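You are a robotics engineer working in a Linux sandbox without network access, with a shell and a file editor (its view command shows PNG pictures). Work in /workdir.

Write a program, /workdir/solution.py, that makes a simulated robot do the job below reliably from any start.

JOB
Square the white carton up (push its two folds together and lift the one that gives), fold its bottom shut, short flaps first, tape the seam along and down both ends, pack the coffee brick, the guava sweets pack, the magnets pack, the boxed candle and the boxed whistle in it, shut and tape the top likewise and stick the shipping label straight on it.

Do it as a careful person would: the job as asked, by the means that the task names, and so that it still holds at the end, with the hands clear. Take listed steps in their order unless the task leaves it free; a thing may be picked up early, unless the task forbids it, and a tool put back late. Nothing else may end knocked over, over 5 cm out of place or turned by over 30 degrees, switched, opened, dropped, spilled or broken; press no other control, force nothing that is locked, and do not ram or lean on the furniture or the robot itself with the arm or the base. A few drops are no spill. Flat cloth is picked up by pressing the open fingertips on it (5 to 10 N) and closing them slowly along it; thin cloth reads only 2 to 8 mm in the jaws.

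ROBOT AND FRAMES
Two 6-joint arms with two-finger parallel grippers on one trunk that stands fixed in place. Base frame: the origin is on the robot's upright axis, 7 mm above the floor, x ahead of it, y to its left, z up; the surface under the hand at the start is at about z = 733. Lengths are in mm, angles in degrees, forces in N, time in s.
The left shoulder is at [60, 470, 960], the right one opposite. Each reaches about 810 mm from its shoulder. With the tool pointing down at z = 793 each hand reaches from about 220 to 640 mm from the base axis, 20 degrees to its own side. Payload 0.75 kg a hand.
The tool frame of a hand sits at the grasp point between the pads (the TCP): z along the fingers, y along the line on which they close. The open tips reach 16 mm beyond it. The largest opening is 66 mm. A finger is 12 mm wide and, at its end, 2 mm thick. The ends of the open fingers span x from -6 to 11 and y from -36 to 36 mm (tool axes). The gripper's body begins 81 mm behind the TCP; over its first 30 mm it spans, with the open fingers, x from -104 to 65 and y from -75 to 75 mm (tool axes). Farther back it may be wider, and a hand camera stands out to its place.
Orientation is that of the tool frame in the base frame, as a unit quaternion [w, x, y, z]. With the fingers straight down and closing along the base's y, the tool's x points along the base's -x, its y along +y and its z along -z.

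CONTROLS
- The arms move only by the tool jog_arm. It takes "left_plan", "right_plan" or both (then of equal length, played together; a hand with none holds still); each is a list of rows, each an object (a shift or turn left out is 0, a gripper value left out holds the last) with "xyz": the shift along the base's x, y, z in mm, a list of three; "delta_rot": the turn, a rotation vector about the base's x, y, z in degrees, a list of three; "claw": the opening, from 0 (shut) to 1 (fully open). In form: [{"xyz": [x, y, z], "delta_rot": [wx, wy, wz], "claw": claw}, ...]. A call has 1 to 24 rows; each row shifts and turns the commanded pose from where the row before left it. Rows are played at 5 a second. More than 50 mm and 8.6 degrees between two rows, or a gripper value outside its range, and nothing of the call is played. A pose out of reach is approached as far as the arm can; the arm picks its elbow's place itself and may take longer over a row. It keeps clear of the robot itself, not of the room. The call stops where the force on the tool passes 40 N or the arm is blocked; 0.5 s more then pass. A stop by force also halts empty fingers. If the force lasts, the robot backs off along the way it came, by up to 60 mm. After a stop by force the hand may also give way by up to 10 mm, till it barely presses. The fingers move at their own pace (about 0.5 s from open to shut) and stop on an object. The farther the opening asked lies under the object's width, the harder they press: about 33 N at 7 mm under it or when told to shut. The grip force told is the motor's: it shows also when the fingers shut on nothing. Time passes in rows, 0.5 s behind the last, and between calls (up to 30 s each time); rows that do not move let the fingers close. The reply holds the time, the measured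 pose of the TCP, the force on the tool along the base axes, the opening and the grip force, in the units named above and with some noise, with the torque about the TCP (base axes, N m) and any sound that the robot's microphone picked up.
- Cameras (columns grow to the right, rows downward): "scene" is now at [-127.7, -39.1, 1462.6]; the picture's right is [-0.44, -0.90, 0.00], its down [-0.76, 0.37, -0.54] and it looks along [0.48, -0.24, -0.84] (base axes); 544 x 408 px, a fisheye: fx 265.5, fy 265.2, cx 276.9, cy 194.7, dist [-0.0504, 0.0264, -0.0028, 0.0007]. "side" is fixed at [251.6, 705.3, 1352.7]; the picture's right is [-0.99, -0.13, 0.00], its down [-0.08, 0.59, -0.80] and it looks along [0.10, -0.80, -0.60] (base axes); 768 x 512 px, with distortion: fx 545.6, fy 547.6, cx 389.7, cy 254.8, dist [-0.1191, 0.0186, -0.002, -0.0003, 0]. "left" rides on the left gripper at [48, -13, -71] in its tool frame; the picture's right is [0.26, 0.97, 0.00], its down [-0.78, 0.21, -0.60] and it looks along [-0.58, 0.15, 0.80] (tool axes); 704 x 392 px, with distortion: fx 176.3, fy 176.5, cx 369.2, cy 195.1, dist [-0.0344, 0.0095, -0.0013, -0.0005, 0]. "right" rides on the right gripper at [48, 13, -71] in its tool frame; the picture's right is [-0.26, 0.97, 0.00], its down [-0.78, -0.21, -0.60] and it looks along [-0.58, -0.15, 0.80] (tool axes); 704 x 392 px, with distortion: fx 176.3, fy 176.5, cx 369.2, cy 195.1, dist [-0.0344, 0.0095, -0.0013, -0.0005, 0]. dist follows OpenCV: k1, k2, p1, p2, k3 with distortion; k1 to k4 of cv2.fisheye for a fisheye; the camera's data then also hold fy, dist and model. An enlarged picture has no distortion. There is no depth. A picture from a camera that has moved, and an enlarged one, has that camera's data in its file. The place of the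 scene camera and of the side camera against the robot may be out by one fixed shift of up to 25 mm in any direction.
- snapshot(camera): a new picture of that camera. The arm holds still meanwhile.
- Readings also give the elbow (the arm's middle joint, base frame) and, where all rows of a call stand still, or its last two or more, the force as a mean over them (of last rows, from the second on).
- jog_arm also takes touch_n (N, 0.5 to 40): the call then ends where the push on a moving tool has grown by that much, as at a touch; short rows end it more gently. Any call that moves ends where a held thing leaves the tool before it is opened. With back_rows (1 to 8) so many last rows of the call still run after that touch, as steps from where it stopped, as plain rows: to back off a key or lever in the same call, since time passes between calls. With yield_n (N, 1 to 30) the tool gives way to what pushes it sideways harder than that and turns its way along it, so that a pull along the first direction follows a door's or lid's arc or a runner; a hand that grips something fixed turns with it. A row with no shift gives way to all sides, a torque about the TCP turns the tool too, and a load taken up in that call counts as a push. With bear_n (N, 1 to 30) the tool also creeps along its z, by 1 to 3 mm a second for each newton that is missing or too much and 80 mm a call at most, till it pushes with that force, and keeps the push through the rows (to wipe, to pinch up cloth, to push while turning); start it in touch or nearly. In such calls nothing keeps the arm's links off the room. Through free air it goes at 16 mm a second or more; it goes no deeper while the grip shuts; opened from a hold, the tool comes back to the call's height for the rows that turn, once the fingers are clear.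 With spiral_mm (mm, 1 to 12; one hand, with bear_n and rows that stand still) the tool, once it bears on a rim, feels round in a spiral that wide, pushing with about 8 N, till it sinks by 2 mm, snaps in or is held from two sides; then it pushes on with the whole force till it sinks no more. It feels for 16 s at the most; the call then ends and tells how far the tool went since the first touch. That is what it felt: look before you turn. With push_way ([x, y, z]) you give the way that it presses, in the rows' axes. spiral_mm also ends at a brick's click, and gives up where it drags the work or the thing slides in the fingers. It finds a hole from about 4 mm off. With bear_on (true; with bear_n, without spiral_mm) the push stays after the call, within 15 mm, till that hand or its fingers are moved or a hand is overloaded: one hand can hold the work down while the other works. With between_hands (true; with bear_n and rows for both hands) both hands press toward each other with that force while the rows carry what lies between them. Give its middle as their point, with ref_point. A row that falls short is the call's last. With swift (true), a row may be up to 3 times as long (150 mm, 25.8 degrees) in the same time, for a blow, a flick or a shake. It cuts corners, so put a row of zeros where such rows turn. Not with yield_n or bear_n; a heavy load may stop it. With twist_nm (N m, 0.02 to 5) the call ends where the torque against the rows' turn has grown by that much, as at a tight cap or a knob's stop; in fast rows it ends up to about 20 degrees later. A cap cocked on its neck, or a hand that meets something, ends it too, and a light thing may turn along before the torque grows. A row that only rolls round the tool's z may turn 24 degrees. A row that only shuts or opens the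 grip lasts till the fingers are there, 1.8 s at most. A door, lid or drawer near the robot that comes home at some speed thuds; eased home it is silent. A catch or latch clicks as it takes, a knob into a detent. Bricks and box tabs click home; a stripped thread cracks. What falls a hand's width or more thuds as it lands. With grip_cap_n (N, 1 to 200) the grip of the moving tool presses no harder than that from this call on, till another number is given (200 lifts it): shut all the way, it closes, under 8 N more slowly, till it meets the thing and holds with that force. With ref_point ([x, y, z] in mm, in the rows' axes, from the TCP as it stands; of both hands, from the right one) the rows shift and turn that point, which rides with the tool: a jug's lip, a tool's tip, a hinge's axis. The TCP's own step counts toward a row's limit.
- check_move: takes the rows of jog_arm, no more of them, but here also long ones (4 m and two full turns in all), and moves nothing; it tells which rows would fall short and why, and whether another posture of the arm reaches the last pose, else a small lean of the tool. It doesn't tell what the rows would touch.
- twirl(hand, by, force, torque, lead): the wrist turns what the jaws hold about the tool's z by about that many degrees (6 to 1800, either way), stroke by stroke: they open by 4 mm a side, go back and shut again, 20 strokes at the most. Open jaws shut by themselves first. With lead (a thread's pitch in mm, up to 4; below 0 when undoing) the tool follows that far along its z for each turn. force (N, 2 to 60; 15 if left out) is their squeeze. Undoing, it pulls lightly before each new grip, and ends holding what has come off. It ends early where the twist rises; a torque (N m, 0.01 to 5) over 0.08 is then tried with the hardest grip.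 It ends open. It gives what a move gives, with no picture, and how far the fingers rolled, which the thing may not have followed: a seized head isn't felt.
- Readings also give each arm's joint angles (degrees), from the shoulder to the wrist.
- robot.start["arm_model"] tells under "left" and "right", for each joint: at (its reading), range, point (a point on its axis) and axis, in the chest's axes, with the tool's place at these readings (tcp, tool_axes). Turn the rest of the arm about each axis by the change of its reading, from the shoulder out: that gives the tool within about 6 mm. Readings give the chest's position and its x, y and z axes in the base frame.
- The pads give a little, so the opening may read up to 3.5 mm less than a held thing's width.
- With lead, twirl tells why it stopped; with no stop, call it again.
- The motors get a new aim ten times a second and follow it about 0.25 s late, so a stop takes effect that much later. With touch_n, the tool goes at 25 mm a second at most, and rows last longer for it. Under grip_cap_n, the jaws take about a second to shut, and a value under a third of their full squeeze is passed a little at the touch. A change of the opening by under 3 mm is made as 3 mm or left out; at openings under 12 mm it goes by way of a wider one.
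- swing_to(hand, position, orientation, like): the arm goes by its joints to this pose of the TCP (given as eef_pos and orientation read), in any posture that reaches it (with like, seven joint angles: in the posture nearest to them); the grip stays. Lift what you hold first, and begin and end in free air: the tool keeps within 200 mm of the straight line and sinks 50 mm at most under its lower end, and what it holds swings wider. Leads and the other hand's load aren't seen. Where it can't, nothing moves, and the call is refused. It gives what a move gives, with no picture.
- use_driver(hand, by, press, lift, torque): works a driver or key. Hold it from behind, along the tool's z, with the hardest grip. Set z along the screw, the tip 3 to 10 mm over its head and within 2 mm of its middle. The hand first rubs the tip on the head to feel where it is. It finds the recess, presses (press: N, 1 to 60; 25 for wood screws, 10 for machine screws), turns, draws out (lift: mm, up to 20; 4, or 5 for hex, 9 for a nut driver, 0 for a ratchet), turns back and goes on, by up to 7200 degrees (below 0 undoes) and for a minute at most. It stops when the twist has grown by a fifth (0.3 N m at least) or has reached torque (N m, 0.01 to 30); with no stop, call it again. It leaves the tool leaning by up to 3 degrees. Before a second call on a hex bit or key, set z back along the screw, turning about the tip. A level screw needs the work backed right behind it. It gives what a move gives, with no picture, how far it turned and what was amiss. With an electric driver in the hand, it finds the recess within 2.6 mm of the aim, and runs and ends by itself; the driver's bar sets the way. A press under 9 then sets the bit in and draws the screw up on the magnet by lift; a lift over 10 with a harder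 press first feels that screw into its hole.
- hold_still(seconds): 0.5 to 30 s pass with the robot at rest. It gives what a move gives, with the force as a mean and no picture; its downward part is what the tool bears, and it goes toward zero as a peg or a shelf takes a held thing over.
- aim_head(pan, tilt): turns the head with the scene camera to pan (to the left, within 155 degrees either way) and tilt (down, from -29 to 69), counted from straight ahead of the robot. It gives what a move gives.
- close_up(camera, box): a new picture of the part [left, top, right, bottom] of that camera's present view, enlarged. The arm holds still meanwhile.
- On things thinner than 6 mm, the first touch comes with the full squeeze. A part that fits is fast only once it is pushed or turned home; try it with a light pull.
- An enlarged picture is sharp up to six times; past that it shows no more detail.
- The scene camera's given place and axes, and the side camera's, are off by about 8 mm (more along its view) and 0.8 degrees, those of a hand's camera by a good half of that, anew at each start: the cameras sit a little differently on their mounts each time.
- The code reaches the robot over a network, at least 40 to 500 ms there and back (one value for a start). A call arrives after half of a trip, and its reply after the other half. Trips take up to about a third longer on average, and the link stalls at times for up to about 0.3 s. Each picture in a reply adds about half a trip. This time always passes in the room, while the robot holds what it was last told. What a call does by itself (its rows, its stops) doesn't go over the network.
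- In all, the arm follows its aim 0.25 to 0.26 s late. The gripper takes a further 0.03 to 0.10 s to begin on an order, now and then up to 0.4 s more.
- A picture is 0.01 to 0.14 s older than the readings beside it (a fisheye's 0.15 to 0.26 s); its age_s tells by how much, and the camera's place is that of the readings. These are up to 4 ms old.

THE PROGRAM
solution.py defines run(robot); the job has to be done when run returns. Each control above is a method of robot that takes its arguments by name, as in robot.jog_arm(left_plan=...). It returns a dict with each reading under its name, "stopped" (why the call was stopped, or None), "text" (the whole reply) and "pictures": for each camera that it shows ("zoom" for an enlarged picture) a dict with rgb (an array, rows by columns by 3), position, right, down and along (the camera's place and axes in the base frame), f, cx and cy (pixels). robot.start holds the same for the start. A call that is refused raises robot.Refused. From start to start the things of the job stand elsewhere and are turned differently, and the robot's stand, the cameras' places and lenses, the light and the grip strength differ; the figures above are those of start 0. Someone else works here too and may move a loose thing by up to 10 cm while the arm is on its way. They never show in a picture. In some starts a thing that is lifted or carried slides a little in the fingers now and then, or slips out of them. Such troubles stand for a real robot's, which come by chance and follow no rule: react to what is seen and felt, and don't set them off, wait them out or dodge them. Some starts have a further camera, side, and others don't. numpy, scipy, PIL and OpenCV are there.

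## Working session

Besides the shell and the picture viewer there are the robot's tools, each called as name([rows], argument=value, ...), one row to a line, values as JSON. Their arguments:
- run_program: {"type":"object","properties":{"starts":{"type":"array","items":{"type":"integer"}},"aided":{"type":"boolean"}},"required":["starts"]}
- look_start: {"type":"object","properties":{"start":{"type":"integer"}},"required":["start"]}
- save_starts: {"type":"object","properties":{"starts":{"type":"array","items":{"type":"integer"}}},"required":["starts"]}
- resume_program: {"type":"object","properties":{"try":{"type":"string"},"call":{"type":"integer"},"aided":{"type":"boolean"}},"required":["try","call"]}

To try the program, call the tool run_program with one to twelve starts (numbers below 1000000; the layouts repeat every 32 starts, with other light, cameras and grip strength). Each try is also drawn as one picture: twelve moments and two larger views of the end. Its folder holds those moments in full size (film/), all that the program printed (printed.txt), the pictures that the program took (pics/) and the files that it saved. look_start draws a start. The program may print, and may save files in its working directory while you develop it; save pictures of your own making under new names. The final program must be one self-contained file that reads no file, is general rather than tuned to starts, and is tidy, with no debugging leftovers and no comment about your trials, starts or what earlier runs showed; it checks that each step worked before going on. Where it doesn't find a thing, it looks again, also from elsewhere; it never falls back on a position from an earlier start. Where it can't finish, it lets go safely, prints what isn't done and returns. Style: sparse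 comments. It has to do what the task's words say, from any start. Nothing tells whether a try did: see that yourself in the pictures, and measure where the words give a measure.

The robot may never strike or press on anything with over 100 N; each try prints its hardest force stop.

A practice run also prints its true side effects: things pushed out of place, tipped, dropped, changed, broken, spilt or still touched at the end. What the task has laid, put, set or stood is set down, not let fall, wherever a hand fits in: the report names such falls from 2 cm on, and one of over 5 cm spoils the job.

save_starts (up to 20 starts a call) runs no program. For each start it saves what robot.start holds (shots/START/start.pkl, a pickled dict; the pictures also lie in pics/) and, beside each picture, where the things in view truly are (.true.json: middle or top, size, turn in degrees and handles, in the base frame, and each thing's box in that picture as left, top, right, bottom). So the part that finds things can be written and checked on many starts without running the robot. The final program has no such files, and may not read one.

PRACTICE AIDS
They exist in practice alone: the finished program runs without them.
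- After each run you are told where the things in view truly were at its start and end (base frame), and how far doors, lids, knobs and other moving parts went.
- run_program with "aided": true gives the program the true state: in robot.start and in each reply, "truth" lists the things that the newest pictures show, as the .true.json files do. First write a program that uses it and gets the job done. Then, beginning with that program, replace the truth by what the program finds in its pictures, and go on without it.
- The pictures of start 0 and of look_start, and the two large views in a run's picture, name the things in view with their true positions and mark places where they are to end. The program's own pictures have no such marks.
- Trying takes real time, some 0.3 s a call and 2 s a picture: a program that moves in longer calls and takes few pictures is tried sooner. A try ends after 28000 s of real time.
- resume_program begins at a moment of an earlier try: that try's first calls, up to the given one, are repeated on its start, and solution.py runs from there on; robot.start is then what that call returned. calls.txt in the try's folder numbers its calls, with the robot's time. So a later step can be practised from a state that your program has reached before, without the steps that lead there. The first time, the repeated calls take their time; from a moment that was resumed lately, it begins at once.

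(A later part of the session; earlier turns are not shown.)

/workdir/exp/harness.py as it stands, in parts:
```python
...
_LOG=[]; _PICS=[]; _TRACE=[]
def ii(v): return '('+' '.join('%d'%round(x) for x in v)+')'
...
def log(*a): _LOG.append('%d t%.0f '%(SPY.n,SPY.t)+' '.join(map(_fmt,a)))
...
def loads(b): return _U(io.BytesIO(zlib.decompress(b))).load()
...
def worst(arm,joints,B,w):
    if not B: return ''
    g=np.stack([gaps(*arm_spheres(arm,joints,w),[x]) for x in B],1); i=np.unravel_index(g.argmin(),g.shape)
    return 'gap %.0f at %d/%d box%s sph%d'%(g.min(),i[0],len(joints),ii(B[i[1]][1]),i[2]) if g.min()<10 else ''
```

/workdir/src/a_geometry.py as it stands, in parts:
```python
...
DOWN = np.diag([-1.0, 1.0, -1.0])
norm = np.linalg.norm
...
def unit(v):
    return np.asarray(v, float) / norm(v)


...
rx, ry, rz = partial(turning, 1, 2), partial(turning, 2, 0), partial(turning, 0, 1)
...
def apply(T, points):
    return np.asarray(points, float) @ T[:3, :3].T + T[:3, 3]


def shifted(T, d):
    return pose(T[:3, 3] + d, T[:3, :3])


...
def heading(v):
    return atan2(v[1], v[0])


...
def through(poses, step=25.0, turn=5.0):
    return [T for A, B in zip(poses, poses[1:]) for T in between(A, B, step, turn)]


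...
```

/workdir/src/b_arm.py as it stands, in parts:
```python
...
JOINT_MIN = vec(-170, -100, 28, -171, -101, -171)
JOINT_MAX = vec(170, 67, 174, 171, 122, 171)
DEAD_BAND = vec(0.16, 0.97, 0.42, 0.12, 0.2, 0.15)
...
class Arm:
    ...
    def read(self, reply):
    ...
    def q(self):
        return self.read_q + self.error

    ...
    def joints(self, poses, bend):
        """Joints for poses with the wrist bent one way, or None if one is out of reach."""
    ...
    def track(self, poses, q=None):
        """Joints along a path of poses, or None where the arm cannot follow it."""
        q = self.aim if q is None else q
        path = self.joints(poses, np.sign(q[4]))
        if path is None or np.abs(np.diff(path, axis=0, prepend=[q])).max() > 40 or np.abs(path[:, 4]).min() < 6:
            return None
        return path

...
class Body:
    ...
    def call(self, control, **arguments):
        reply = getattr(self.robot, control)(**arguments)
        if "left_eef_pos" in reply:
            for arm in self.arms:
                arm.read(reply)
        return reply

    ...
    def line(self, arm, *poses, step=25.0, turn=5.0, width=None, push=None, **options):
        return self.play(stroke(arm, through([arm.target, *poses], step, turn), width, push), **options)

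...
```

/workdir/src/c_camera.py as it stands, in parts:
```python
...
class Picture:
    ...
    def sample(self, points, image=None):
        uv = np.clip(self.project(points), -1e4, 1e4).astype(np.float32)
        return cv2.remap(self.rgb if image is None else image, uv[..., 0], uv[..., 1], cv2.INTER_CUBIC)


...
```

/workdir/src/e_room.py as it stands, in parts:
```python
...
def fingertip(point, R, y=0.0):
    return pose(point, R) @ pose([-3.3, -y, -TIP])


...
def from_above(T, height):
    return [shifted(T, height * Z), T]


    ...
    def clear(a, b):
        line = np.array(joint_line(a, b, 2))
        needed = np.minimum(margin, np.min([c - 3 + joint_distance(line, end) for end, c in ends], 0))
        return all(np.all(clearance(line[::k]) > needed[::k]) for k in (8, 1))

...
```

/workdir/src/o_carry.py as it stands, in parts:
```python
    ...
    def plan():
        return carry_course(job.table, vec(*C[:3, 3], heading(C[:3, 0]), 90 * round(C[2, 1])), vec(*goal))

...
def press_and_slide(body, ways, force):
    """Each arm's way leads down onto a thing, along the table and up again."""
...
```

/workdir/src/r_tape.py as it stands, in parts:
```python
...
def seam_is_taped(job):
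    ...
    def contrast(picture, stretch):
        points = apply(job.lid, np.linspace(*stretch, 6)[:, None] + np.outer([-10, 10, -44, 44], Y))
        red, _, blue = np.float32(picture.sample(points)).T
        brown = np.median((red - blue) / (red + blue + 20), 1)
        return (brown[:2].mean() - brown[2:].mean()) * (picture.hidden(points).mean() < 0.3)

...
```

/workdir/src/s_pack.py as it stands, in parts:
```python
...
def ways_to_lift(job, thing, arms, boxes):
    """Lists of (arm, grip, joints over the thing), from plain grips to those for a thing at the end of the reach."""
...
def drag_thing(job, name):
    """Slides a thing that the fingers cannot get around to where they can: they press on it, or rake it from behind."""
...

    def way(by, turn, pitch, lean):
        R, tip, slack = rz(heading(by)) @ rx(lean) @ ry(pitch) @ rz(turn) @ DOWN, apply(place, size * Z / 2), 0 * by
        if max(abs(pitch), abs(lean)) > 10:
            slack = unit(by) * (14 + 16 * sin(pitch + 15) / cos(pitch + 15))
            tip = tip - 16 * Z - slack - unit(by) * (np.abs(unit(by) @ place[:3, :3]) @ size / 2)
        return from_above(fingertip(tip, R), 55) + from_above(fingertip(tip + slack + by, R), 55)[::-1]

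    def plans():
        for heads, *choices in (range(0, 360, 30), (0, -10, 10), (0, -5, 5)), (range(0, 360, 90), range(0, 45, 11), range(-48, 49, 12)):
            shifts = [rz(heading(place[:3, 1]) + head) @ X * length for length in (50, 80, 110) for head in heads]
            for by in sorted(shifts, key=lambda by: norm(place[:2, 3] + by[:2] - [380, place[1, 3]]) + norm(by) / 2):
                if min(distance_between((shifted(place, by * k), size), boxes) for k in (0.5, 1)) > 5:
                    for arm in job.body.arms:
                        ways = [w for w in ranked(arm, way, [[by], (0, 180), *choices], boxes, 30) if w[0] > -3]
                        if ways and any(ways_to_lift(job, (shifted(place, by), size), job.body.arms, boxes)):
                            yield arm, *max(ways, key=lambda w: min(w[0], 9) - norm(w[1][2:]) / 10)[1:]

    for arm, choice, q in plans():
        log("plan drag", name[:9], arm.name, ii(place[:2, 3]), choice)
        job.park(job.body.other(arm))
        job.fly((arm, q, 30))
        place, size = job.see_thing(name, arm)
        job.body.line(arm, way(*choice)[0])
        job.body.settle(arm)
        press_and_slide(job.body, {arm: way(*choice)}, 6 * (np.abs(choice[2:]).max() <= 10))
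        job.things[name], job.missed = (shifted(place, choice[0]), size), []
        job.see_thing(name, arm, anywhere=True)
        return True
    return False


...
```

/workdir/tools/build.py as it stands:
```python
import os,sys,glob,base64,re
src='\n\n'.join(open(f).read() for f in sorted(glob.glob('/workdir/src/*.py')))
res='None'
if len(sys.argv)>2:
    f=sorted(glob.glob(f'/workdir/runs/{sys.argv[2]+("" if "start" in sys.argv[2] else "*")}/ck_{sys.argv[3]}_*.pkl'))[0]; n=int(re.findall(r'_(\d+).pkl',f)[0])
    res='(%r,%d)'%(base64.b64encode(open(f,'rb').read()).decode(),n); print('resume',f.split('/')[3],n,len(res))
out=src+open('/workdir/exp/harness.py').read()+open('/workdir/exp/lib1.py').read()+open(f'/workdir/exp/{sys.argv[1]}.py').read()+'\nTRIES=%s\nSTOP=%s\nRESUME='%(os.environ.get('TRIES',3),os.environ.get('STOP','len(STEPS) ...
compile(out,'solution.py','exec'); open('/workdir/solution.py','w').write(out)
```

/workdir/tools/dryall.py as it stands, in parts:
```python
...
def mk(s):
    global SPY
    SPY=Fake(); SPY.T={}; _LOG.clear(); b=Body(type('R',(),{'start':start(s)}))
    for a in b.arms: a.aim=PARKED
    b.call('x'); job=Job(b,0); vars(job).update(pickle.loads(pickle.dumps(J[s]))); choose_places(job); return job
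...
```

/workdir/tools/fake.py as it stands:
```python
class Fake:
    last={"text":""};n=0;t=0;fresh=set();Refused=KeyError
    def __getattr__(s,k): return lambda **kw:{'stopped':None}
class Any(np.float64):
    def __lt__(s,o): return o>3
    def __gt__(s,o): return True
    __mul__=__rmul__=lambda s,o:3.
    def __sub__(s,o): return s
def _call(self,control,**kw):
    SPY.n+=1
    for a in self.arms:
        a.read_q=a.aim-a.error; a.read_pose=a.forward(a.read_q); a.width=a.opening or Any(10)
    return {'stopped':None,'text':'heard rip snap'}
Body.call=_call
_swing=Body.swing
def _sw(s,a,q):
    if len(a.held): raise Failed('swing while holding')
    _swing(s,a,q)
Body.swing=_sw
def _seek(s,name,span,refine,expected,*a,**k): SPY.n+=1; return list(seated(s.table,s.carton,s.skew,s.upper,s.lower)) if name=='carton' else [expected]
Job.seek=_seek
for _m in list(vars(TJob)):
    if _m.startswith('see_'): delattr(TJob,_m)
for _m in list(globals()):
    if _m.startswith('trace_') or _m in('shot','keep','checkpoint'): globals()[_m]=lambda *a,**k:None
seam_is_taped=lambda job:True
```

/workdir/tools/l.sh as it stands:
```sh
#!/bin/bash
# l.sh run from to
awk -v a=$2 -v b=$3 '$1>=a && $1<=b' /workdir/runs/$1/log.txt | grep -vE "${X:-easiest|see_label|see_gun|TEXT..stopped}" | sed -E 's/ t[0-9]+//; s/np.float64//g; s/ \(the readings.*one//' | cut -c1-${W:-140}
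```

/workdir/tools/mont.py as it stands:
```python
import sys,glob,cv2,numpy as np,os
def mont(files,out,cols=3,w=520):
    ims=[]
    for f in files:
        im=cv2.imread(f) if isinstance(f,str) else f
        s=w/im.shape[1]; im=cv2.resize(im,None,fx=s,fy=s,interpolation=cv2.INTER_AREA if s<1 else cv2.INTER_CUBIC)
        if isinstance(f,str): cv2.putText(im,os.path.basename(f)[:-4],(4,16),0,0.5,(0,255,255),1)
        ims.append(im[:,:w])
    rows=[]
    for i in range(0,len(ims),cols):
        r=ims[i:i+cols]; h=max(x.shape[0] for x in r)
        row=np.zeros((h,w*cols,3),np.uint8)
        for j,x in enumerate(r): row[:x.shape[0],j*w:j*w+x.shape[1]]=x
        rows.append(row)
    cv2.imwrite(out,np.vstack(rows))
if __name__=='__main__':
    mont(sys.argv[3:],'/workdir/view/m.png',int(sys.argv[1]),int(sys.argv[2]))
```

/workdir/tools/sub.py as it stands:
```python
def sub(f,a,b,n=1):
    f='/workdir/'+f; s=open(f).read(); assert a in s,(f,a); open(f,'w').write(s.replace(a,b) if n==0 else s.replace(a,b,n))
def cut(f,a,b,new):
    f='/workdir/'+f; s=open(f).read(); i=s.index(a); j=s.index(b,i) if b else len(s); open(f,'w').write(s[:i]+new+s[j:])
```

```bash
cd /workdir && cat tools/lay.py | head -20; python3 tools/lay.py 23 2>&1 | tail -3
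```

```text
# lay.py starts: plan view of layouts
exec(open('/workdir/tools/dryall.py').read().split("def one")[0]); exec('def sheet'+open('/workdir/tools/vis.py').read().split('def sheet')[1].split('def again')[0])
def plan(job,s=''):
    im=np.full((420,660,3),255,np.uint8); px=lambda P:np.int32(np.c_[330-P[:,1]*.48,450-P[:,0]*.48])
    def box(b,c,t=''):
        P=apply(b[0],box_corners(b[1])); cv2.polylines(im,[cv2.convexHull(px(P))],True,c,1)
        if t: cv2.putText(im,t,tuple(px(P).mean(0).astype(int)-[12,0]),0,.35,c)
    box((job.top[0],np.r_[job.top[1],0]),(0,128,200)); box(job.platform,(0,0,0))
    for b in job.fixtures(): box(b,(0,0,200))
    for b in carton_boxes(job.carton,job.upper,job.lower,job.skew): box(b,(150,150,150))
    for n,b in job.things.items(): box(b,(200,0,0),n.replace('boxed ','')[:4])
    box(patch(job,job.places['squaring'],440,294),(0,200,0)); box(patch(job,job.places['work'],250,180),(200,0,200)); box(patch(job,job.places['packing'],250,180),(200,200,0))
    for y in(470,-470): cv2.circle(im,tuple(px(np.array([[60,y]]))[0]),int(594*.48),(220,220,220))
    cv2.putText(im,str(s),(5,20),0,.7,(0,0,0)); return im
if __name__=='__main__': sheet([plan(mk(int(s)),s) for s in sys.argv[1:]],2)
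```

View /workdir/view/m.png

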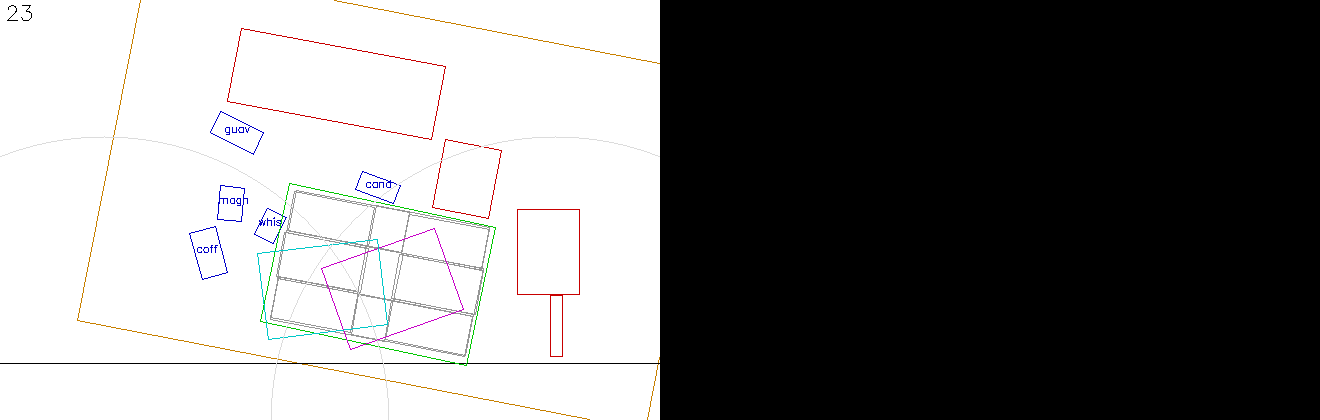

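```bash
cd /workdir && cat > /tmp/t2.py <<'E'
exec(open('/workdir/tools/dryall.py').read().split("def one")[0])
job=mk(23); name='guava sweets pack'
for n in list(job.things):
    if n!=name: job.things.pop(n)
_r=ranked
def ranked(arm,plan,ch,*a,**k):
    r=_r(arm,plan,ch,*a,**k)
    if len(ch)==4 and r: print(arm.name,ii(ch[0][0]),round(r[0][0],1),r[0][1][1:],worst(arm,arm.track(through(plan(*r[0][1])),r[0][2]),*a[:2]),len(r))
    return r
print(drag_thing(job,name))
E
python3 /tmp/t2.py | cut -c1-160
```

```text
left (-22 -45 0) 12.6 (180, 11, 36)  28
left (-35 -72 0) 12.6 (180, 11, 36)  24
left (-48 -99 0) 12.4 (0, 0, 36)  22
left (22 45 0) 12.8 (0, 0, -36)  24
left (35 72 0) 12.8 (0, 0, -36)  22
left (48 99 0) 12.6 (180, 0, -36)  18
False
```

```bash
cd /workdir && sed -i 's/if len(ch)==4 and r: print/if len(ch)==4 and not r and arm.name=="left": print("none",ii(ch[0][0]),[round(norm(apply(T,-HAND*Z)-arm.shoulder)) for T in plan(ch[0][0],0,44,0)])\n    if len(ch)==4 and r: print/' /tmp/t2.py; python3 /tmp/t2.py | cut -c1-160 | grep none; python3 - <<'E'
import pickle,sys
sys.argv=['x']
exec(open('/workdir/tools/dryall.py').read().split("def one")[0])
job=mk(23); T,s=job.things['guava sweets pack']; print(T.round(2),s)
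E
```

```text
none (-110 -8 0) [605, 608, 487, 483]
none (-80 -6 0) [605, 608, 510, 506]
none (-99 48 0) [575, 578, 429, 424]
none (-72 35 0) [575, 578, 458, 454]
none (-91 -62 0) [634, 637, 585, 581]
none (-50 -3 0) [605, 608, 534, 530]
none (-66 -45 0) [634, 637, 592, 589]
none (-45 22 0) [575, 578, 488, 484]
none (-41 -28 0) [634, 637, 602, 598]
none (-28 41 0) [607, 610, 538, 535]
none (-45 66 0) [607, 610, 516, 512]
none (-22 -45 0) [663, 666, 678, 675]
none (-62 91 0) [607, 610, 494, 490]
none (-35 -72 0) [663, 666, 685, 682]
none (-3 50 0) [637, 639, 608, 605]
none (-48 -99 0) [663, 666, 693, 690]
none (3 -50 0) [690, 693, 745, 743]
none (-6 80 0) [637, 639, 600, 597]
none (22 45 0) [666, 668, 685, 682]
none (6 -80 0) [690, 693, 764, 762]
none (41 28 0) [692, 695, 751, 748]
none (-8 110 0) [637, 639, 594, 591]
none (35 72 0) [666, 668, 693, 690]
none (48 99 0) [666, 668, 702, 699]
none (-99 48 0) [575, 578, 429, 424]
none (-72 35 0) [575, 578, 458, 454]
none (-45 22 0) [575, 578, 488, 484]
[[ -0.44   0.9    0.   661.  ]
 [ -0.9   -0.44   0.   194.  ]
 [  0.     0.     1.   747.  ]
 [  0.     0.     0.     1.  ]] [100.  50.  30.]
```

```bash
cd /workdir && python3 - <<'E'
exec(open('/workdir/tools/sub.py').read())
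f='src/s_pack.py'
cut(f,"    def way(by, turn, pitch, lean):\n        R, tip","    def plans():\n        for heads",'''    def raking(*tilts):
        return np.abs(tilts).max() > 10

    def way(by, turn, pitch, lean):
        first = last = apply(place, size * Z / 2)
        if raking(pitch, lean):
            last = first - 15 * Z - unit(by) * (np.abs(unit(by) @ place[:3, :3]) @ size / 2 + 10)
            first = last - unit(by) * (10 + pitch / 2)
        start, end = [fingertip(tip, rz(heading(by)) @ rx(lean) @ ry(pitch / k) @ rz(turn) @ DOWN)
                      for tip, k in ((first, 1), (last + by, 1 + raking(pitch, lean)))]
        return from_above(start, 50) + from_above(end, 50)[::-1]

''')
sub(f,'''        press_and_slide(job.body, {arm: way(*choice)}, 6 * (np.abs(choice[2:]).max() <= 10))
''','''        if raking(*choice[2:]):
            job.body.line(arm, *way(*choice)[1:], step=6, learn=False)
        else:
            press_and_slide(job.body, {arm: way(*choice)}, 6)
''')
E
STOP=8 python3 tools/dryall.py 23 -v | grep -E "^[0-9]+:|plan (drag|aside)" | sed -E 's/np.float64|array//g' | cut -c1-150; python3 tools/build.py e2 095_start76 passed
```

```text
23: 266c room+1 FAIL pack: Failed('no hand can take the guava sweets pack to the carton') fill:62 ['guava sweets pack']
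1 t0 plan aside boxed whi left (0, 0, 0, 0, 0) (467 124) (325 415)
resume 095_start76 473 30268
```

```bash
cd /workdir && cat > /tmp/t2.py <<'E'
exec(open('/workdir/tools/dryall.py').read().split("def one")[0])
job=mk(23); name='guava sweets pack'
for n in list(job.things):
    if n!=name: job.things.pop(n)
_r=ranked
def ranked(arm,plan,ch,*a,**k):
    r=_r(arm,plan,ch,*a,**k)
    if len(ch)==4 and arm.name=='left' and norm(ch[0][0]-[-45,22,0])<3:
        print(r[:1])
        for t in (0,180):
          for p in (33,44):
            for b in (1,-1): print(t,p,b,[None if (q:=arm.joints([T],b)) is None else ii(q[0]) for T in plan(ch[0][0],t,p,0)])
    return r
print(drag_thing(job,name))
E
python3 /tmp/t2.py | cut -c1-160
```

```text
[]
0 33 1 [None, None, None, None]
0 33 -1 [None, None, None, None]
0 44 1 [None, None, None, None]
0 44 -1 [None, None, None, None]
180 33 1 [None, None, '(25 66 39 0 59 -2)', '(25 61 38 0 65 -2)']
180 33 -1 [None, None, None, None]
180 44 1 ['(24 63 44 2 29 -3)', None, '(24 60 52 1 46 -2)', '(24 55 51 1 52 -2)']
180 44 -1 [None, None, None, None]
[]
0 33 1 [None, None, None, None]
0 33 -1 [None, None, None, None]
0 44 1 [None, None, None, None]
0 44 -1 [None, None, None, None]
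180 33 1 [None, None, '(25 66 39 0 59 -2)', '(25 61 38 0 65 -2)']
180 33 -1 [None, None, None, None]
180 44 1 ['(24 63 44 2 29 -3)', None, '(24 60 52 1 46 -2)', '(24 55 51 1 52 -2)']
180 44 -1 [None, None, None, None]
False
```

resume_program(try="095_start76", call=473, aided=true)

```text
start 76: the program ran to its end; ended at 899 s after 63 calls; force stops 0; side effects: none; picture: runs/100_start76/film.png
truly, at the start (base frame, mm): white carton middle [340.0, -211.0, 750.0], turned -110.0 degrees; coffee brick middle [266.0, 66.0, 766.0], turned -103.0 degrees; white carton inside top [298.0, -196.0, 836.0], turned -110.0 degrees; guava sweets pack middle [370.0, 64.0, 763.0], turned 152.0 degrees; magnets pack middle [504.0, 181.0, 760.0], turned -166.0 degrees; boxed candle middle [518.0, 39.0, 767.0], turned 136.0 degrees; boxed whistle middle [536.0, -272.0, 765.0], turned -9.0 degrees; shipping label middle [441.0, -425.0, 823.0], turned -114.0 degrees; label feeder middle [465.0, -435.0, 785.0], turned -114.0 degrees; white carton back top flap middle [371.0, -403.0, 760.0], turned to 0.0 degrees (shut 90.0, open 0.0); white carton front top flap middle [429.0, -243.0, 750.0], turned to 0.0 degrees (shut 90.0, open 0.0); white carton back wall middle [282.0, -371.0, 760.0], turned to 178.0 degrees (shut 90.0, open 0.0); white carton left top flap middle [437.0, -209.0, 757.0], turned to 0.0 degrees (shut 90.0, open 0.0); white carton left bottom flap middle [268.0, -147.0, 757.0], turned to 0.0 degrees (shut 90.0, open 0.0); white carton left wall middle [352.0, -178.0, 757.0], turned to 2.0 degrees (shut 90.0, open 0.0); white carton front bottom flap middle [252.0, -179.0, 750.0], turned to 0.0 degrees (shut 90.0, open 0.0)
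truly, at the end (base frame, mm): white carton middle [326.0, -150.0, 884.0], turned -72.0 degrees; coffee brick middle [342.0, 326.0, 766.0], turned 164.0 degrees; white carton inside top [409.0, -123.0, 929.0], turned -72.0 degrees; guava sweets pack middle [568.0, 264.0, 763.0], turned -16.0 degrees; magnets pack middle [584.0, -91.0, 760.0], turned 90.0 degrees; boxed candle middle [460.0, 318.0, 767.0], turned 165.0 degrees; boxed whistle middle [536.0, -272.0, 765.0], turned -9.0 degrees; shipping label middle [440.0, -426.0, 823.0], turned -113.0 degrees; white carton right wall middle [447.0, -242.0, 884.0], turned to 87.7 degrees (shut 90.0, open 0.0); white carton right bottom flap middle [435.0, -201.0, 931.0], turned to 90.0 degrees (shut 90.0, open 0.0); white carton left wall middle [373.0, -10.0, 884.0], turned to 87.7 degrees (shut 90.0, open 0.0); white carton left bottom flap middle [384.0, -52.0, 931.0], turned to 90.0 degrees (shut 90.0, open 0.0); white carton front bottom flap middle [367.0, -136.0, 935.0], turned to 90.2 degrees (shut 90.0, open 0.0); white carton back bottom flap middle [452.0, -116.0, 935.0], turned to 90.3 degrees (shut 90.0, open 0.0); white carton right top flap middle [447.0, -242.0, 795.0], turned to -0.0 degrees (shut 90.0, open 0.0); label feeder middle [464.0, -436.0, 785.0], turned -113.0 degrees
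truly, parts that move: white carton back top flap turns from 90 (shut) to 0 (open) degrees: 0 at the start, 0 to 1.7 on the way, 1.3 at the end; white carton front top flap turns from 90 (shut) to 0 (open) degrees: 0 at the start, 0 to 0 on the way, 0 at the end; white carton back wall turns from 90 (shut) to 0 (open) degrees: 178 at the start, 92.3 to 178 on the way, 92.3 at the end; white carton left top flap turns from 90 (shut) to 0 (open) degrees: 0 at the start, 0 to 0 on the way, 0 at the end; white carton left bottom flap turns from 90 (shut) to 0 (open) degrees: 0 at the start, 0 to 90 on the way, 90 at the end; white carton left wall turns from 90 (shut) to 0 (open) degrees: 2 at the start, 2 to 87.7 on the way, 87.7 at the end; white carton front bottom flap turns from 90 (shut) to 0 (open) degrees: 0 at the start, 0 to 90.3 on the way, 90.2 at the end; white carton back bottom flap turns from 90 (shut) to 0 (open) degrees: 46.1 at the start, 46.1 to 90.3 on the way, 90.3 at the end
Failed('the tape does not cover the seam and both ends')
```

```bash
cd /workdir && X="easiest|see_label|TEXT..stopped" W=170 tools/l.sh 100_start76 480 540 | head -50; ls runs/100_start76 | grep v_
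```

```text
486 see_carton 80/107 at (397 -107 108) err (0 0 1 0) skew 4 (90 40 89 47) W88 B[89 89 45 46] T[0? 0? 0? 2?]
495 see_carton 96/129 at (407 -130 109) err (-1 0 1 1) skew 4 (89 89 89 91) W88 B[90 90 90 90] T[0 0? 0? 2?]
496 aim (-161 0 -55) read (-162 0 -54) true (-157 20 -59) F (0 0 -1) 12.40 (1 0 -1)
497 see_held_gun 89/105 roller err (-2 0 2) slid (-9 3 -1 -4 5 -1) 12.40
498 aim (-138 0 -55) read (-137 -1 -54) true (-137 4 -54) F (-1 -1 0) 12.40 (1 0 -1)
499 TEXT ['heard: rip']
499 aim (-128 0 -22) read (-123 -1 -21) true (-134 6 -28) F (-5 0 -10) 13.70 (1 0 -1)
500 TEXT ['heard: rip']
500 aim (-128 0 -8) read (-123 0 -8) true (-134 6 -16) F (-3 -2 -10) 13.70 (1 0 -1)
502 aim (-106 0 26) read (-106 -1 26) true (-107 6 25) F (-3 4 -6) 12.40 (1 0 -1)
505 see_held_gun 80/99 roller err (-3 -1 2) slid (0 -7 -4 -4 0 0) 12.40
506 aim (-106 0 12) read (-106 0 14) true (-104 4 13) F (0 0 0) 12.40 (1 0 -1)
507 TEXT ['heard: rip, rip']
507 aim (-35 0 12) read (-39 -2 12) true (-36 4 12) F (-4 2 4) 12.40 (0 0 -1)
512 TEXT ['heard: rip, rip, rip, rip']
513 TEXT ['heard: rip']
513 aim (120 0 12) read (116 1 12) true (115 7 11) F (-6 4 1) 12.40 (-1 1 -1)
515 aim (142 -5 -12) read (143 -6 -9) true (146 1 -12) F (-11 6 -4) 12.40 (-1 1 -1)
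516 aim (136 -5 -18) read (133 -6 -24) true (137 3 -28) F (11 -6 -4) 12.60 (-1 0 -1)
517 TEXT ['heard: rip']
517 aim (133 -5 -18) read (131 -6 -23) true (140 3 -31) F (7 -2 -4) 13.00 (-1 0 -1)
518 TEXT ['heard: rip']
518 aim (131 -5 -42) read (129 -5 -41) true (138 4 -48) F (-2 4 -2) 13.40 (-1 0 -1)
519 aim (129 -5 -42) read (129 -5 -45) true (138 4 -53) F (13 -7 -5) 13.40 (-1 0 -1)
520 TEXT ['heard: snap']
520 aim (129 -5 -42) read (129 -4 -48) true (142 3 -56) F (14 -5 -6) 13.80 (-1 0 -1)
521 aim (161 -5 70) read (163 -7 66) true (166 0 63) F (3 0 -7) 12.40 (-1 0 -1)
531 see_gun 109/115 (0 2 -0; 0.7)
533 see_carton 62/90 at (408 -132 110) err (1 -1 1 2) skew 4 (89 89 89 91) W88 B[90 90 90 90] T[0? 0 0? 1?]
536 tape (42 42 42 41 40 37 0 0 39 39) (25 27 33 38 40 39 0 0 46 46) (42 44 50 23 -5 0 47 0 0 0)
536 GAVE UP Failed('the tape does not cover the seam and both ends') main:2890>tape_seam:2622
536 END real 248
v_0536_tape.jpg
```

```bash
cd /workdir && python3 tools/mont.py 1 1500 runs/100_start76/v_0536_tape.jpg
```

```text
(no output)
```

View /workdir/view/m.png

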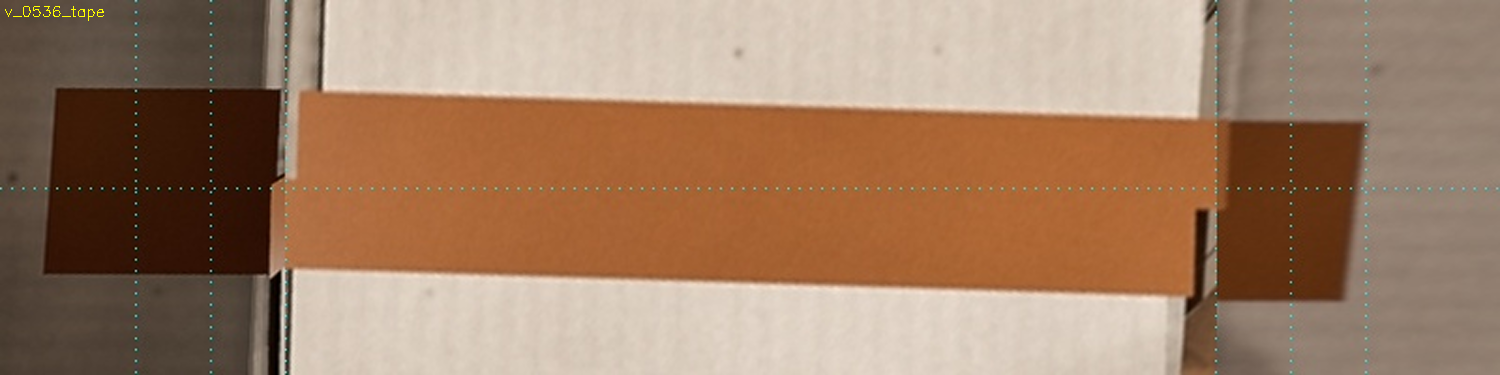

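```bash
cd /workdir && ls runs/08[01]*/ | grep -iE "^v_|leaf" | head -20; grep -h " tape (" runs/09[2-9]*/log.txt | awk '{print $0}' | python3 -c "
import sys,re
import numpy as np
n=0
for l in sys.stdin:
    a=np.array([[int(v) for v in g.split()] for g in re.findall(r'\(([-\d ]+)\)',l)]).max(0); n+=1
    if a.min()<=6: print(a)
print(n)"; cat tools/wall1.py | head -30
```

```text
v_0367_p.jpg
v_0446_p.jpg
v_0465_p.jpg
v_0466_l.jpg
v_0474_a.jpg
v_0477_g.jpg
v_0479_p.jpg
v_0481_p.jpg
v_0484_p.jpg
v_0485_h.jpg
[41 42 42 39 41 44 48 48  0  0]
[36 37 40 44 37 41 50 49  7  0]
[39 43 44 42 39 37 49 50 24  0]
[44 44 44 42 40 36 49 50  0  0]
[44 44 43 41 41 40 51  5 48 48]
[22 29 35 38 40 40 51 50  0  0]
[44 44 44 38 39 40 51 51  3  1]
[44 45 44 42 40 40 51 52  3  0]
[44 45 44 42 40 40 51 51  4  0]
[42 44 44 50 39 40 47 48  0  0]
[42 43 45 51 41 40 48  1 46 47]
54
# first wall of each taping
import sys,glob,re,pickle
for pat in sys.argv[1:]:
  for d in sorted(glob.glob('/workdir/runs/'+pat+'*')):
    out=[]; h=''; tr={n:r for n,k,r,kw in pickle.load(open(d+'/trace.pkl','rb'))}; g=0
    for l in open(d+'/log.txt'):
        if 'TEXT' in l and 'heard' in l: h='r'*l.count('rip')+'S'*l.count('snap')
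        if ' deep ' in l: g=tr[int(l.split()[0])]['right_gripper_force']; out.append('| w'+l.split()[3][:4])
        m=re.search(r'aim \((.*?)\) read \((.*?)\) (\S+) \((.*?)\) F \((.*?)\) ([\d.]+) \((.*?)\)',l)
        if m:
            if m[1]=='-128 0 -8': out.append('%s>%s,%s%s'%(m[2].split()[0][1:],m[4][1:].replace(' ',','),m[6][:4],h))
            h=''
    if out: print(d[-2:],'g%.0f'%g,*out[:12])
```

```bash
cd /workdir && python3 - <<'E'
exec(open('/workdir/tools/sub.py').read())
f='src/s_pack.py'
sub(f,"last = first - 15 * Z - unit(by) * (np.abs(unit(by) @ place[:3, :3]) @ size / 2 + 10)","last = first - 12 * Z - unit(by) * (np.abs(unit(by) @ place[:3, :3]) @ size / 2 + 10)")
sub(f,"first = last - unit(by) * (10 + pitch / 2)","first = last - unit(by) * (8 + pitch / 3.5)")
sub(f,"range(0, 45, 11), range(-48, 49, 12))","(0, 12, 24, 33, 42, 50), range(-48, 49, 12))")
import pickle
s=pickle.load(open('/workdir/shots/0/start.pkl','rb')); print([j['range'] for j in s['arm_model']['left']['joints']] if 'joints' in s['arm_model']['left'] else s['arm_model']['left'].keys())
E
STOP=8 python3 tools/dryall.py 23 -v | grep -E "^[0-9]+:|plan (drag|aside)" | sed -E 's/np.float64|array//g' | cut -c1-150; ls runs/094_start87/ck_* runs/094_start84/ck_*
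```

```text
dict_keys(['at', 'range', 'point', 'axis', 'slides', 'tcp', 'tool_axes'])
23: 283c room+1 pack+1
1 t0 plan aside boxed whi left (0, 0, 0, 0, 0) (467 124) (325 415)
15 t0 plan drag guava swe left (661 194) (([-44.94,  21.92,   0.  ]), 180, 42, -12)
256 t0 plan aside guava swe left (0, 0, 0, 0, 11) (616 216) (340 415)
runs/094_start84/ck_flip_258.pkl
runs/094_start84/ck_fold1_145.pkl
runs/094_start84/ck_fold2_489.pkl
runs/094_start84/ck_label_641.pkl
runs/094_start84/ck_pack_437.pkl
runs/094_start84/ck_room_53.pkl
runs/094_start84/ck_square_97.pkl
runs/094_start84/ck_stand_107.pkl
runs/094_start84/ck_survey_52.pkl
runs/094_start84/ck_tape1_239.pkl
runs/094_start84/ck_tape2_584.pkl
runs/094_start84/ck_tidy_643.pkl
runs/094_start87/ck_flip_318.pkl
runs/094_start87/ck_fold1_164.pkl
runs/094_start87/ck_room_65.pkl
runs/094_start87/ck_square_116.pkl
runs/094_start87/ck_stand_126.pkl
runs/094_start87/ck_survey_44.pkl
runs/094_start87/ck_tape1_295.pkl
```

```bash
cd /workdir && python3 - <<'E'
exec(open('/workdir/tools/sub.py').read())
f='src/s_pack.py'
sub(f,"if ways and any(ways_to_lift(job, (shifted(place, by), size), job.body.arms, boxes)):","if ways and next(ways_to_lift(job, (shifted(place, by), size), job.body.arms, boxes)):")
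f='src/r_tape.py'
sub(f,'''        points = apply(job.lid, np.linspace(*stretch, 6)[:, None] + np.outer([-10, 10, -44, 44], Y))
        red, _, blue = np.float32(picture.sample(points)).T
''','''        points = np.linspace(*stretch, 6)[:, None] + np.outer([-10, 10, -44, 44], rz(-job.skew) @ Y)
        points = apply(job.lid, points)
        red, _, blue = np.float32(picture.sample(points)).T
''')
sub(f,'''        points = np.linspace(*stretch, 6)[:, None] + np.outer([-10, 10, -44, 44], rz(-job.skew) @ Y)
        points = apply(job.lid, points)
''','''        points = apply(job.lid, np.linspace(*stretch, 6)[:, None] + np.outer([-10, 10, -44, 44], rz(-job.skew) @ Y))
''')
E
STOP=2 TRIES=5 python3 tools/build.py full
```

```text
(no output)
```

run_program(starts=[87,84,88], aided=true)

```text
start 87: the program ran to its end; ended at 135 s after 69 calls; force stops 0; side effects: none; picture: runs/101_start87/film.png
truly, at the start (base frame, mm): white carton middle [384.0, -21.0, 734.0], turned -101.0 degrees; coffee brick middle [410.0, 253.0, 750.0], turned -165.0 degrees; white carton inside top [340.0, -12.0, 821.0], turned -101.0 degrees; guava sweets pack middle [661.0, 194.0, 747.0], turned -116.0 degrees; magnets pack middle [513.0, 206.0, 744.0], turned 174.0 degrees; boxed candle middle [547.0, -100.0, 751.0], turned 70.0 degrees; boxed whistle middle [467.0, 124.0, 749.0], turned -26.0 degrees; shipping label middle [551.0, -283.0, 807.0], turned -101.0 degrees; white carton back wall middle [351.0, -187.0, 744.0], turned to 178.0 degrees (shut 90.0, open 0.0); white carton back top flap middle [443.0, -205.0, 744.0], turned to 0.0 degrees (shut 90.0, open 0.0); white carton back bottom flap middle [259.0, -169.0, 744.0], turned to 0.0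 degrees (shut 90.0, open 0.0); white carton front top flap middle [476.0, -39.0, 734.0], turned to 0.0 degrees (shut 90.0, open 0.0); white carton left wall middle [390.0, 14.0, 741.0], turned to 2.0 degrees (shut 90.0, open 0.0); label feeder middle [577.0, -288.0, 770.0], turned -101.0 degrees; white carton left top flap middle [479.0, -3.0, 741.0], turned to 0.0 degrees (shut 90.0, open 0.0); white carton front bottom flap middle [292.0, -2.0, 734.0], turned to 0.0 degrees (shut 90.0, open 0.0)
truly, at the end (base frame, mm): white carton middle [384.0, -21.0, 734.0], turned -101.0 degrees; coffee brick middle [410.0, 253.0, 750.0], turned -165.0 degrees; white carton inside top [340.0, -12.0, 821.0], turned -101.0 degrees; guava sweets pack middle [661.0, 194.0, 747.0], turned -116.0 degrees; magnets pack middle [513.0, 206.0, 744.0], turned 174.0 degrees; boxed candle middle [547.0, -100.0, 751.0], turned 70.0 degrees; boxed whistle middle [327.0, 418.0, 749.0], turned 166.0 degrees; shipping label middle [551.0, -283.0, 807.0], turned -101.0 degrees; red tape gun middle [339.0, -451.0, 761.0], turned -1.0 degrees; white carton left bottom flap middle [302.0, 31.0, 741.0], turned to 0.0 degrees (shut 90.0, open 0.0); white carton left wall middle [390.0, 14.0, 741.0], turned to 2.0 degrees (shut 90.0, open 0.0); white carton front bottom flap middle [292.0, -2.0, 734.0], turned to 0.0 degrees (shut 90.0, open 0.0)
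truly, parts that move: white carton back wall turns from 90 (shut) to 0 (open) degrees: 178 at the start, 178 to 178 on the way, 178 at the end; white carton back top flap turns from 90 (shut) to 0 (open) degrees: 0 at the start, 0 to 0 on the way, 0 at the end; white carton back bottom flap turns from 90 (shut) to 0 (open) degrees: 0 at the start, 0 to 0 on the way, 0 at the end; white carton front top flap turns from 90 (shut) to 0 (open) degrees: 0 at the start, 0 to 0 on the way, 0 at the end; white carton left wall turns from 90 (shut) to 0 (open) degrees: 2 at the start, 2 to 2 on the way, 2 at the end; white carton left top flap turns from 90 (shut) to 0 (open) degrees: 0 at the start, 0 to 0 on the way, 0 at the end; white carton front bottom flap turns from 90 (shut) to 0 (open) degrees: 0 at the start, 0 to 0 on the way, 0 at the end; white carton left bottom flap turns from 90 (shut) to 0 (open) degrees: 0 at the start, 0 to 0 on the way, 0 at the end

start 84: the program ran to its end; ended at 93 s after 53 calls; force stops 0; side effects: none; picture: runs/101_start84/film.png
truly, at the start (base frame, mm): white carton middle [378.0, 31.0, 741.0], turned -87.0 degrees; coffee brick middle [221.0, 313.0, 757.0], turned -93.0 degrees; white carton inside top [333.0, 28.0, 828.0], turned -87.0 degrees; guava sweets pack middle [391.0, 402.0, 754.0], turned 105.0 degrees; magnets pack middle [347.0, 297.0, 751.0], turned -7.0 degrees; boxed candle middle [566.0, 318.0, 758.0], turned -45.0 degrees; boxed whistle middle [580.0, 218.0, 756.0], turned -71.0 degrees; shipping label middle [600.0, -158.0, 814.0], turned -68.0 degrees; white carton back bottom flap middle [293.0, -144.0, 751.0], turned to 0.0 degrees (shut 90.0, open 0.0); white carton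 front bottom flap middle [284.0, 26.0, 741.0], turned to 0.0 degrees (shut 90.0, open 0.0); white carton left bottom flap middle [286.0, 61.0, 748.0], turned to 0.0 degrees (shut 90.0, open 0.0); white carton back wall middle [387.0, -139.0, 751.0], turned to 178.0 degrees (shut 90.0, open 0.0); white carton left wall middle [376.0, 66.0, 748.0], turned to 2.0 degrees (shut 90.0, open 0.0); white carton back top flap middle [481.0, -134.0, 751.0], turned to 0.0 degrees (shut 90.0, open 0.0); white carton front top flap middle [472.0, 36.0, 741.0], turned to 0.0 degrees (shut 90.0, open 0.0); white carton left top flap middle [466.0, 71.0, 748.0], turned to 0.0 degrees (shut 90.0, open 0.0)
truly, at the end (base frame, mm): white carton middle [378.0, 31.0, 741.0], turned -87.0 degrees; coffee brick middle [221.0, 313.0, 757.0], turned -93.0 degrees; white carton inside top [333.0, 28.0, 828.0], turned -87.0 degrees; guava sweets pack middle [391.0, 402.0, 754.0], turned 105.0 degrees; magnets pack middle [347.0, 297.0, 751.0], turned -7.0 degrees; boxed candle middle [566.0, 318.0, 758.0], turned -45.0 degrees; boxed whistle middle [580.0, 218.0, 756.0], turned -71.0 degrees; shipping label middle [600.0, -158.0, 814.0], turned -68.0 degrees; red tape gun middle [495.0, -353.0, 768.0], turned -6.0 degrees
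truly, parts that move: white carton back bottom flap turns from 90 (shut) to 0 (open) degrees: 0 at the start, 0 to 0 on the way, 0 at the end; white carton front bottom flap turns from 90 (shut) to 0 (open) degrees: 0 at the start, 0 to 0 on the way, 0 at the end; white carton left bottom flap turns from 90 (shut) to 0 (open) degrees: 0 at the start, 0 to 0 on the way, 0 at the end; white carton back wall turns from 90 (shut) to 0 (open) degrees: 178 at the start, 178 to 178 on the way, 178 at the end; white carton left wall turns from 90 (shut) to 0 (open) degrees: 2 at the start, 2 to 2 on the way, 2 at the end; white carton back top flap turns from 90 (shut) to 0 (open) degrees: 0 at the start, 0 to 0 on the way, 0 at the end; white carton front top flap turns from 90 (shut) to 0 (open) degrees: 0 at the start, 0 to 0 on the way, 0 at the end; white carton left top flap turns from 90 (shut) to 0 (open) degrees: 0 at the start, 0 to 0 on the way, 0 at the end

start 88: the program ran to its end; ended at 129 s after 69 calls; force stops 0; side effects: none; picture: runs/101_start88/film.png
truly, at the start (base frame, mm): white carton middle [345.0, 18.0, 747.0], turned -77.0 degrees; coffee brick middle [311.0, 240.0, 763.0], turned -94.0 degrees; white carton inside top [301.0, 8.0, 833.0], turned -77.0 degrees; guava sweets pack middle [528.0, 241.0, 760.0], turned 4.0 degrees; magnets pack middle [571.0, 63.0, 757.0], turned 42.0 degrees; boxed candle middle [348.0, 372.0, 764.0], turned 169.0 degrees; boxed whistle middle [646.0, 154.0, 762.0], turned -101.0 degrees; shipping label middle [645.0, -213.0, 820.0], turned -77.0 degrees; white carton back wall middle [382.0, -148.0, 757.0], turned to 178.0 degrees (shut 90.0, open 0.0); white carton back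 bottom flap middle [290.0, -169.0, 757.0], turned to 0.0 degrees (shut 90.0, open 0.0); white carton back top flap middle [473.0, -128.0, 757.0], turned to 0.0 degrees (shut 90.0, open 0.0); white carton front bottom flap middle [253.0, -3.0, 747.0], turned to 0.0 degrees (shut 90.0, open 0.0); white carton left wall middle [337.0, 52.0, 754.0], turned to 2.0 degrees (shut 90.0, open 0.0); white carton left bottom flap middle [249.0, 32.0, 754.0], turned to 0.0 degrees (shut 90.0, open 0.0); white carton front top flap middle [436.0, 38.0, 747.0], turned to 0.0 degrees (shut 90.0, open 0.0); white carton left top flap middle [425.0, 72.0, 754.0], turned to 0.0 degrees (shut 90.0, open 0.0)
truly, at the end (base frame, mm): white carton middle [345.0, 18.0, 747.0], turned -77.0 degrees; coffee brick middle [311.0, 240.0, 763.0], turned -94.0 degrees; white carton inside top [301.0, 8.0, 833.0], turned -77.0 degrees; guava sweets pack middle [528.0, 241.0, 760.0], turned 4.0 degrees; magnets pack middle [318.0, 464.0, 757.0], turned -180.0 degrees; boxed candle middle [348.0, 372.0, 764.0], turned 169.0 degrees; boxed whistle middle [646.0, 154.0, 762.0], turned -101.0 degrees; shipping label middle [645.0, -213.0, 820.0], turned -77.0 degrees; red tape gun middle [475.0, -436.0, 774.0], turned 26.0 degrees; white carton left top flap middle [425.0, 72.0, 754.0], turned to 0.0 degrees (shut 90.0, open 0.0); white carton left wall middle [337.0, 52.0, 754.0], turned to 2.0 degrees (shut 90.0, open 0.0); white carton left bottom flap middle [249.0, 32.0, 754.0], turned to 0.0 degrees (shut 90.0, open 0.0)
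truly, parts that move: white carton back wall turns from 90 (shut) to 0 (open) degrees: 178 at the start, 178 to 178 on the way, 178 at the end; white carton back bottom flap turns from 90 (shut) to 0 (open) degrees: 0 at the start, 0 to 0 on the way, 0 at the end; white carton back top flap turns from 90 (shut) to 0 (open) degrees: 0 at the start, 0 to 0 on the way, 0 at the end; white carton front bottom flap turns from 90 (shut) to 0 (open) degrees: 0 at the start, 0 to 0 on the way, 0 at the end; white carton left wall turns from 90 (shut) to 0 (open) degrees: 2 at the start, 2 to 2 on the way, 2 at the end; white carton left bottom flap turns from 90 (shut) to 0 (open) degrees: 0 at the start, 0 to 0 on the way, 0 at the end; white carton front top flap turns from 90 (shut) to 0 (open) degrees: 0 at the start, 0 to 0 on the way, 0 at the end; white carton left top flap turns from 90 (shut) to 0 (open) degrees: 0 at the start, 0 to 0 on the way, 0 at the end
```

```bash
cd /workdir && grep -h "plan left" runs/101*/log.txt; cat tools/load.py | head; grep -n "def checkpoint" -A8 exp/harness.py; cat > tools/fromck.py <<'E'
# exec; job=ck('101_start87','room') gives a job on the fake robot
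exec(open('/workdir/tools/dryall.py').read().split("def one")[0])
def ck(run,name):
    global SPY
    SPY=Fake(); SPY.T={}; _LOG.clear(); st=loads(open(sorted(glob.glob(f'/workdir/runs/{run}/ck_{name}_*'))[0],'rb').read())
    while len(st)!=3 or not hasattr(st[1],'things'): st=next(s for s in st if isinstance(s,tuple))
    real=st[1]; job=mk(int(run.split('start')[1])%32)
    vars(job).update({k:v for k,v in vars(real).items() if k!='body'})
    for a,r in zip(job.body.arms,real.body.arms): a.error=r.error
    job.body.call('x'); return job
E
cat > /tmp/t2.py <<'E'
exec(open('/workdir/tools/fromck.py').read())
_r=ranked
def ranked(arm,plan,ch,*a,**k):
    r=_r(arm,plan,ch,*a,**k)
    if len(ch)==4 and arm.name=='left' and abs(norm(ch[0][0])-80)<1 and abs(ch[0][0][0])>60: print(ii(ch[0][0]),len(ch[2]),[(round(x[0]),x[1][1:]) for x in r[:3]], [None if (q:=arm.joints([plan(ch[0][0],180,p,0)[1]],1)) is None else ii(q[0]) for p in (33,42,50)])
    return r
for run,name in (('101_start87','guava sweets pack'),('101_start84','coffee brick')):
    job=ck(run,'room'); print(ii(job.things[name][0][:3,3]),job.body.left.error.round(1)); print(drag_thing(job,name))
import pickle
print(pickle.load(open('/workdir/shots/0/start.pkl','rb'))['arm_model']['left']['range'])
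E
python3 /tmp/t2.py | cut -c1-200
```

```text
52 t85 plan left []
68 t131 plan left ['guava sweets pack']
68 t123 plan left []
import glob,pickle,sys,json,time
sys.path.insert(0,'/workdir/tools')
from truth import *
from mont import mont
for _f in sorted(glob.glob('/workdir/src/*.py')): exec(compile(open(_f).read(),_f,'exec'))
np.set_printoptions(precision=2,suppress=True,linewidth=200)
exec(open('/workdir/exp/harness.py').read()); exec(open('/workdir/exp/lib1.py').read()); SPY=None
np.set_printoptions(precision=2,suppress=True,linewidth=200)
def kept(pat): return [loads(open(f,'rb').read()) for f in sorted(glob.glob('/workdir/runs/'+pat))]
def ortho(p,F,xr,yr,z,res=4,grid=10):
47:def checkpoint(name,state):
48-    SPY.hold_still(seconds=.5); slim(state[0]); state[1].overview=[]
49-    open('ck_%s_%d.pkl'%(name,SPY.n),'wb').write(dumps((state,SPY.T))); log('CHECKPOINT',name,'real %.0f'%(time.time()-_T0))
50-def keep(name,*o): open('kp_%04d_%s.pkl'%(SPY.n,name),'wb').write(dumps((o,{k:SPY.T[k] for k in SPY.fresh})))
51-def shot(b,name,cam='side',at=None,size=300):
52-    if cam=='side':
53-        if at is None: rgb=SPY.snapshot(camera='side')['pictures']['side']['rgb']
54-        else:
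55-            v=b.views['side']; uv=np.clip(v.project(box_corners([size*.6]*3)+at),0,[768,512])
(668 188 749) [ 0.9 -0.1 -0.1 -1.  -2.6  4.6]
(-67 -43 0) 3 [] [None, None, None]
False
(221 313 756) [ 0.  -0.2  0.6  0.6 -2.   3.2]
True
[[-175.0, 175.0], [-104.0, 70.0], [0.0, 0.0], [2.0, 178.0], [-175.0, 175.0], [-105.0, 126.0], [-175.0, 175.0]]
```

```bash
cd /workdir && sed -i "s/job=ck(run,'room');/job=ck(run,'room'); job.things.pop('magnets pack');/" /tmp/t2.py && python3 /tmp/t2.py | cut -c1-200 | head -6; cat > exp/e3.py <<'E'
def main(robot,st):
    b,job,k=st
    name='guava sweets pack' if job.things['guava sweets pack'][0][0,3]>650 else 'coffee brick'
    job.things.pop('magnets pack') if name[0]=='g' else 0
    log('DRAG',drag_thing(job,name))
E
python3 tools/build.py e3 101_start87 room
```

```text
(668 188 749) [ 0.9 -0.1 -0.1 -1.  -2.6  4.6]
(-80 -4 0) 3 [] [None, None, None]
(-71 36 0) 3 [] [None, None, '(24 66 52 9 13 -11)']
(-67 -43 0) 3 [] [None, None, None]
True
(221 313 756) [ 0.  -0.2  0.6  0.6 -2.   3.2]
resume 101_start87 69 29811
```

```bash
cd /workdir && sed -i 's/JOINT_MAX = vec(170, 67,/JOINT_MAX = vec(170, 69,/' src/b_arm.py && echo "print([l for l in _LOG if 'drag' in l])" > /dev/null && sed -i "s/print(drag_thing(job,name))/print(drag_thing(job,name),[l for l in _LOG if 'drag' in l])/" /tmp/t2.py && python3 /tmp/t2.py | cut -c1-200 | head -6; python3 tools/build.py e3 101_start87 room
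```

```text
(668 188 749) [ 0.9 -0.1 -0.1 -1.  -2.6  4.6]
(-80 -4 0) 3 [] [None, None, None]
(-71 36 0) 3 [] [None, '(25 69 41 4 29 -5)', '(24 66 52 9 13 -11)']
(-67 -43 0) 3 [] [None, None, None]
True ['2 t0 plan drag guava swe left (668 188) (array([-97.89,  50.17,   0.  ]), 180, 42, 0)']
(221 313 756) [ 0.  -0.2  0.6  0.6 -2.   3.2]
resume 101_start87 69 29811
```

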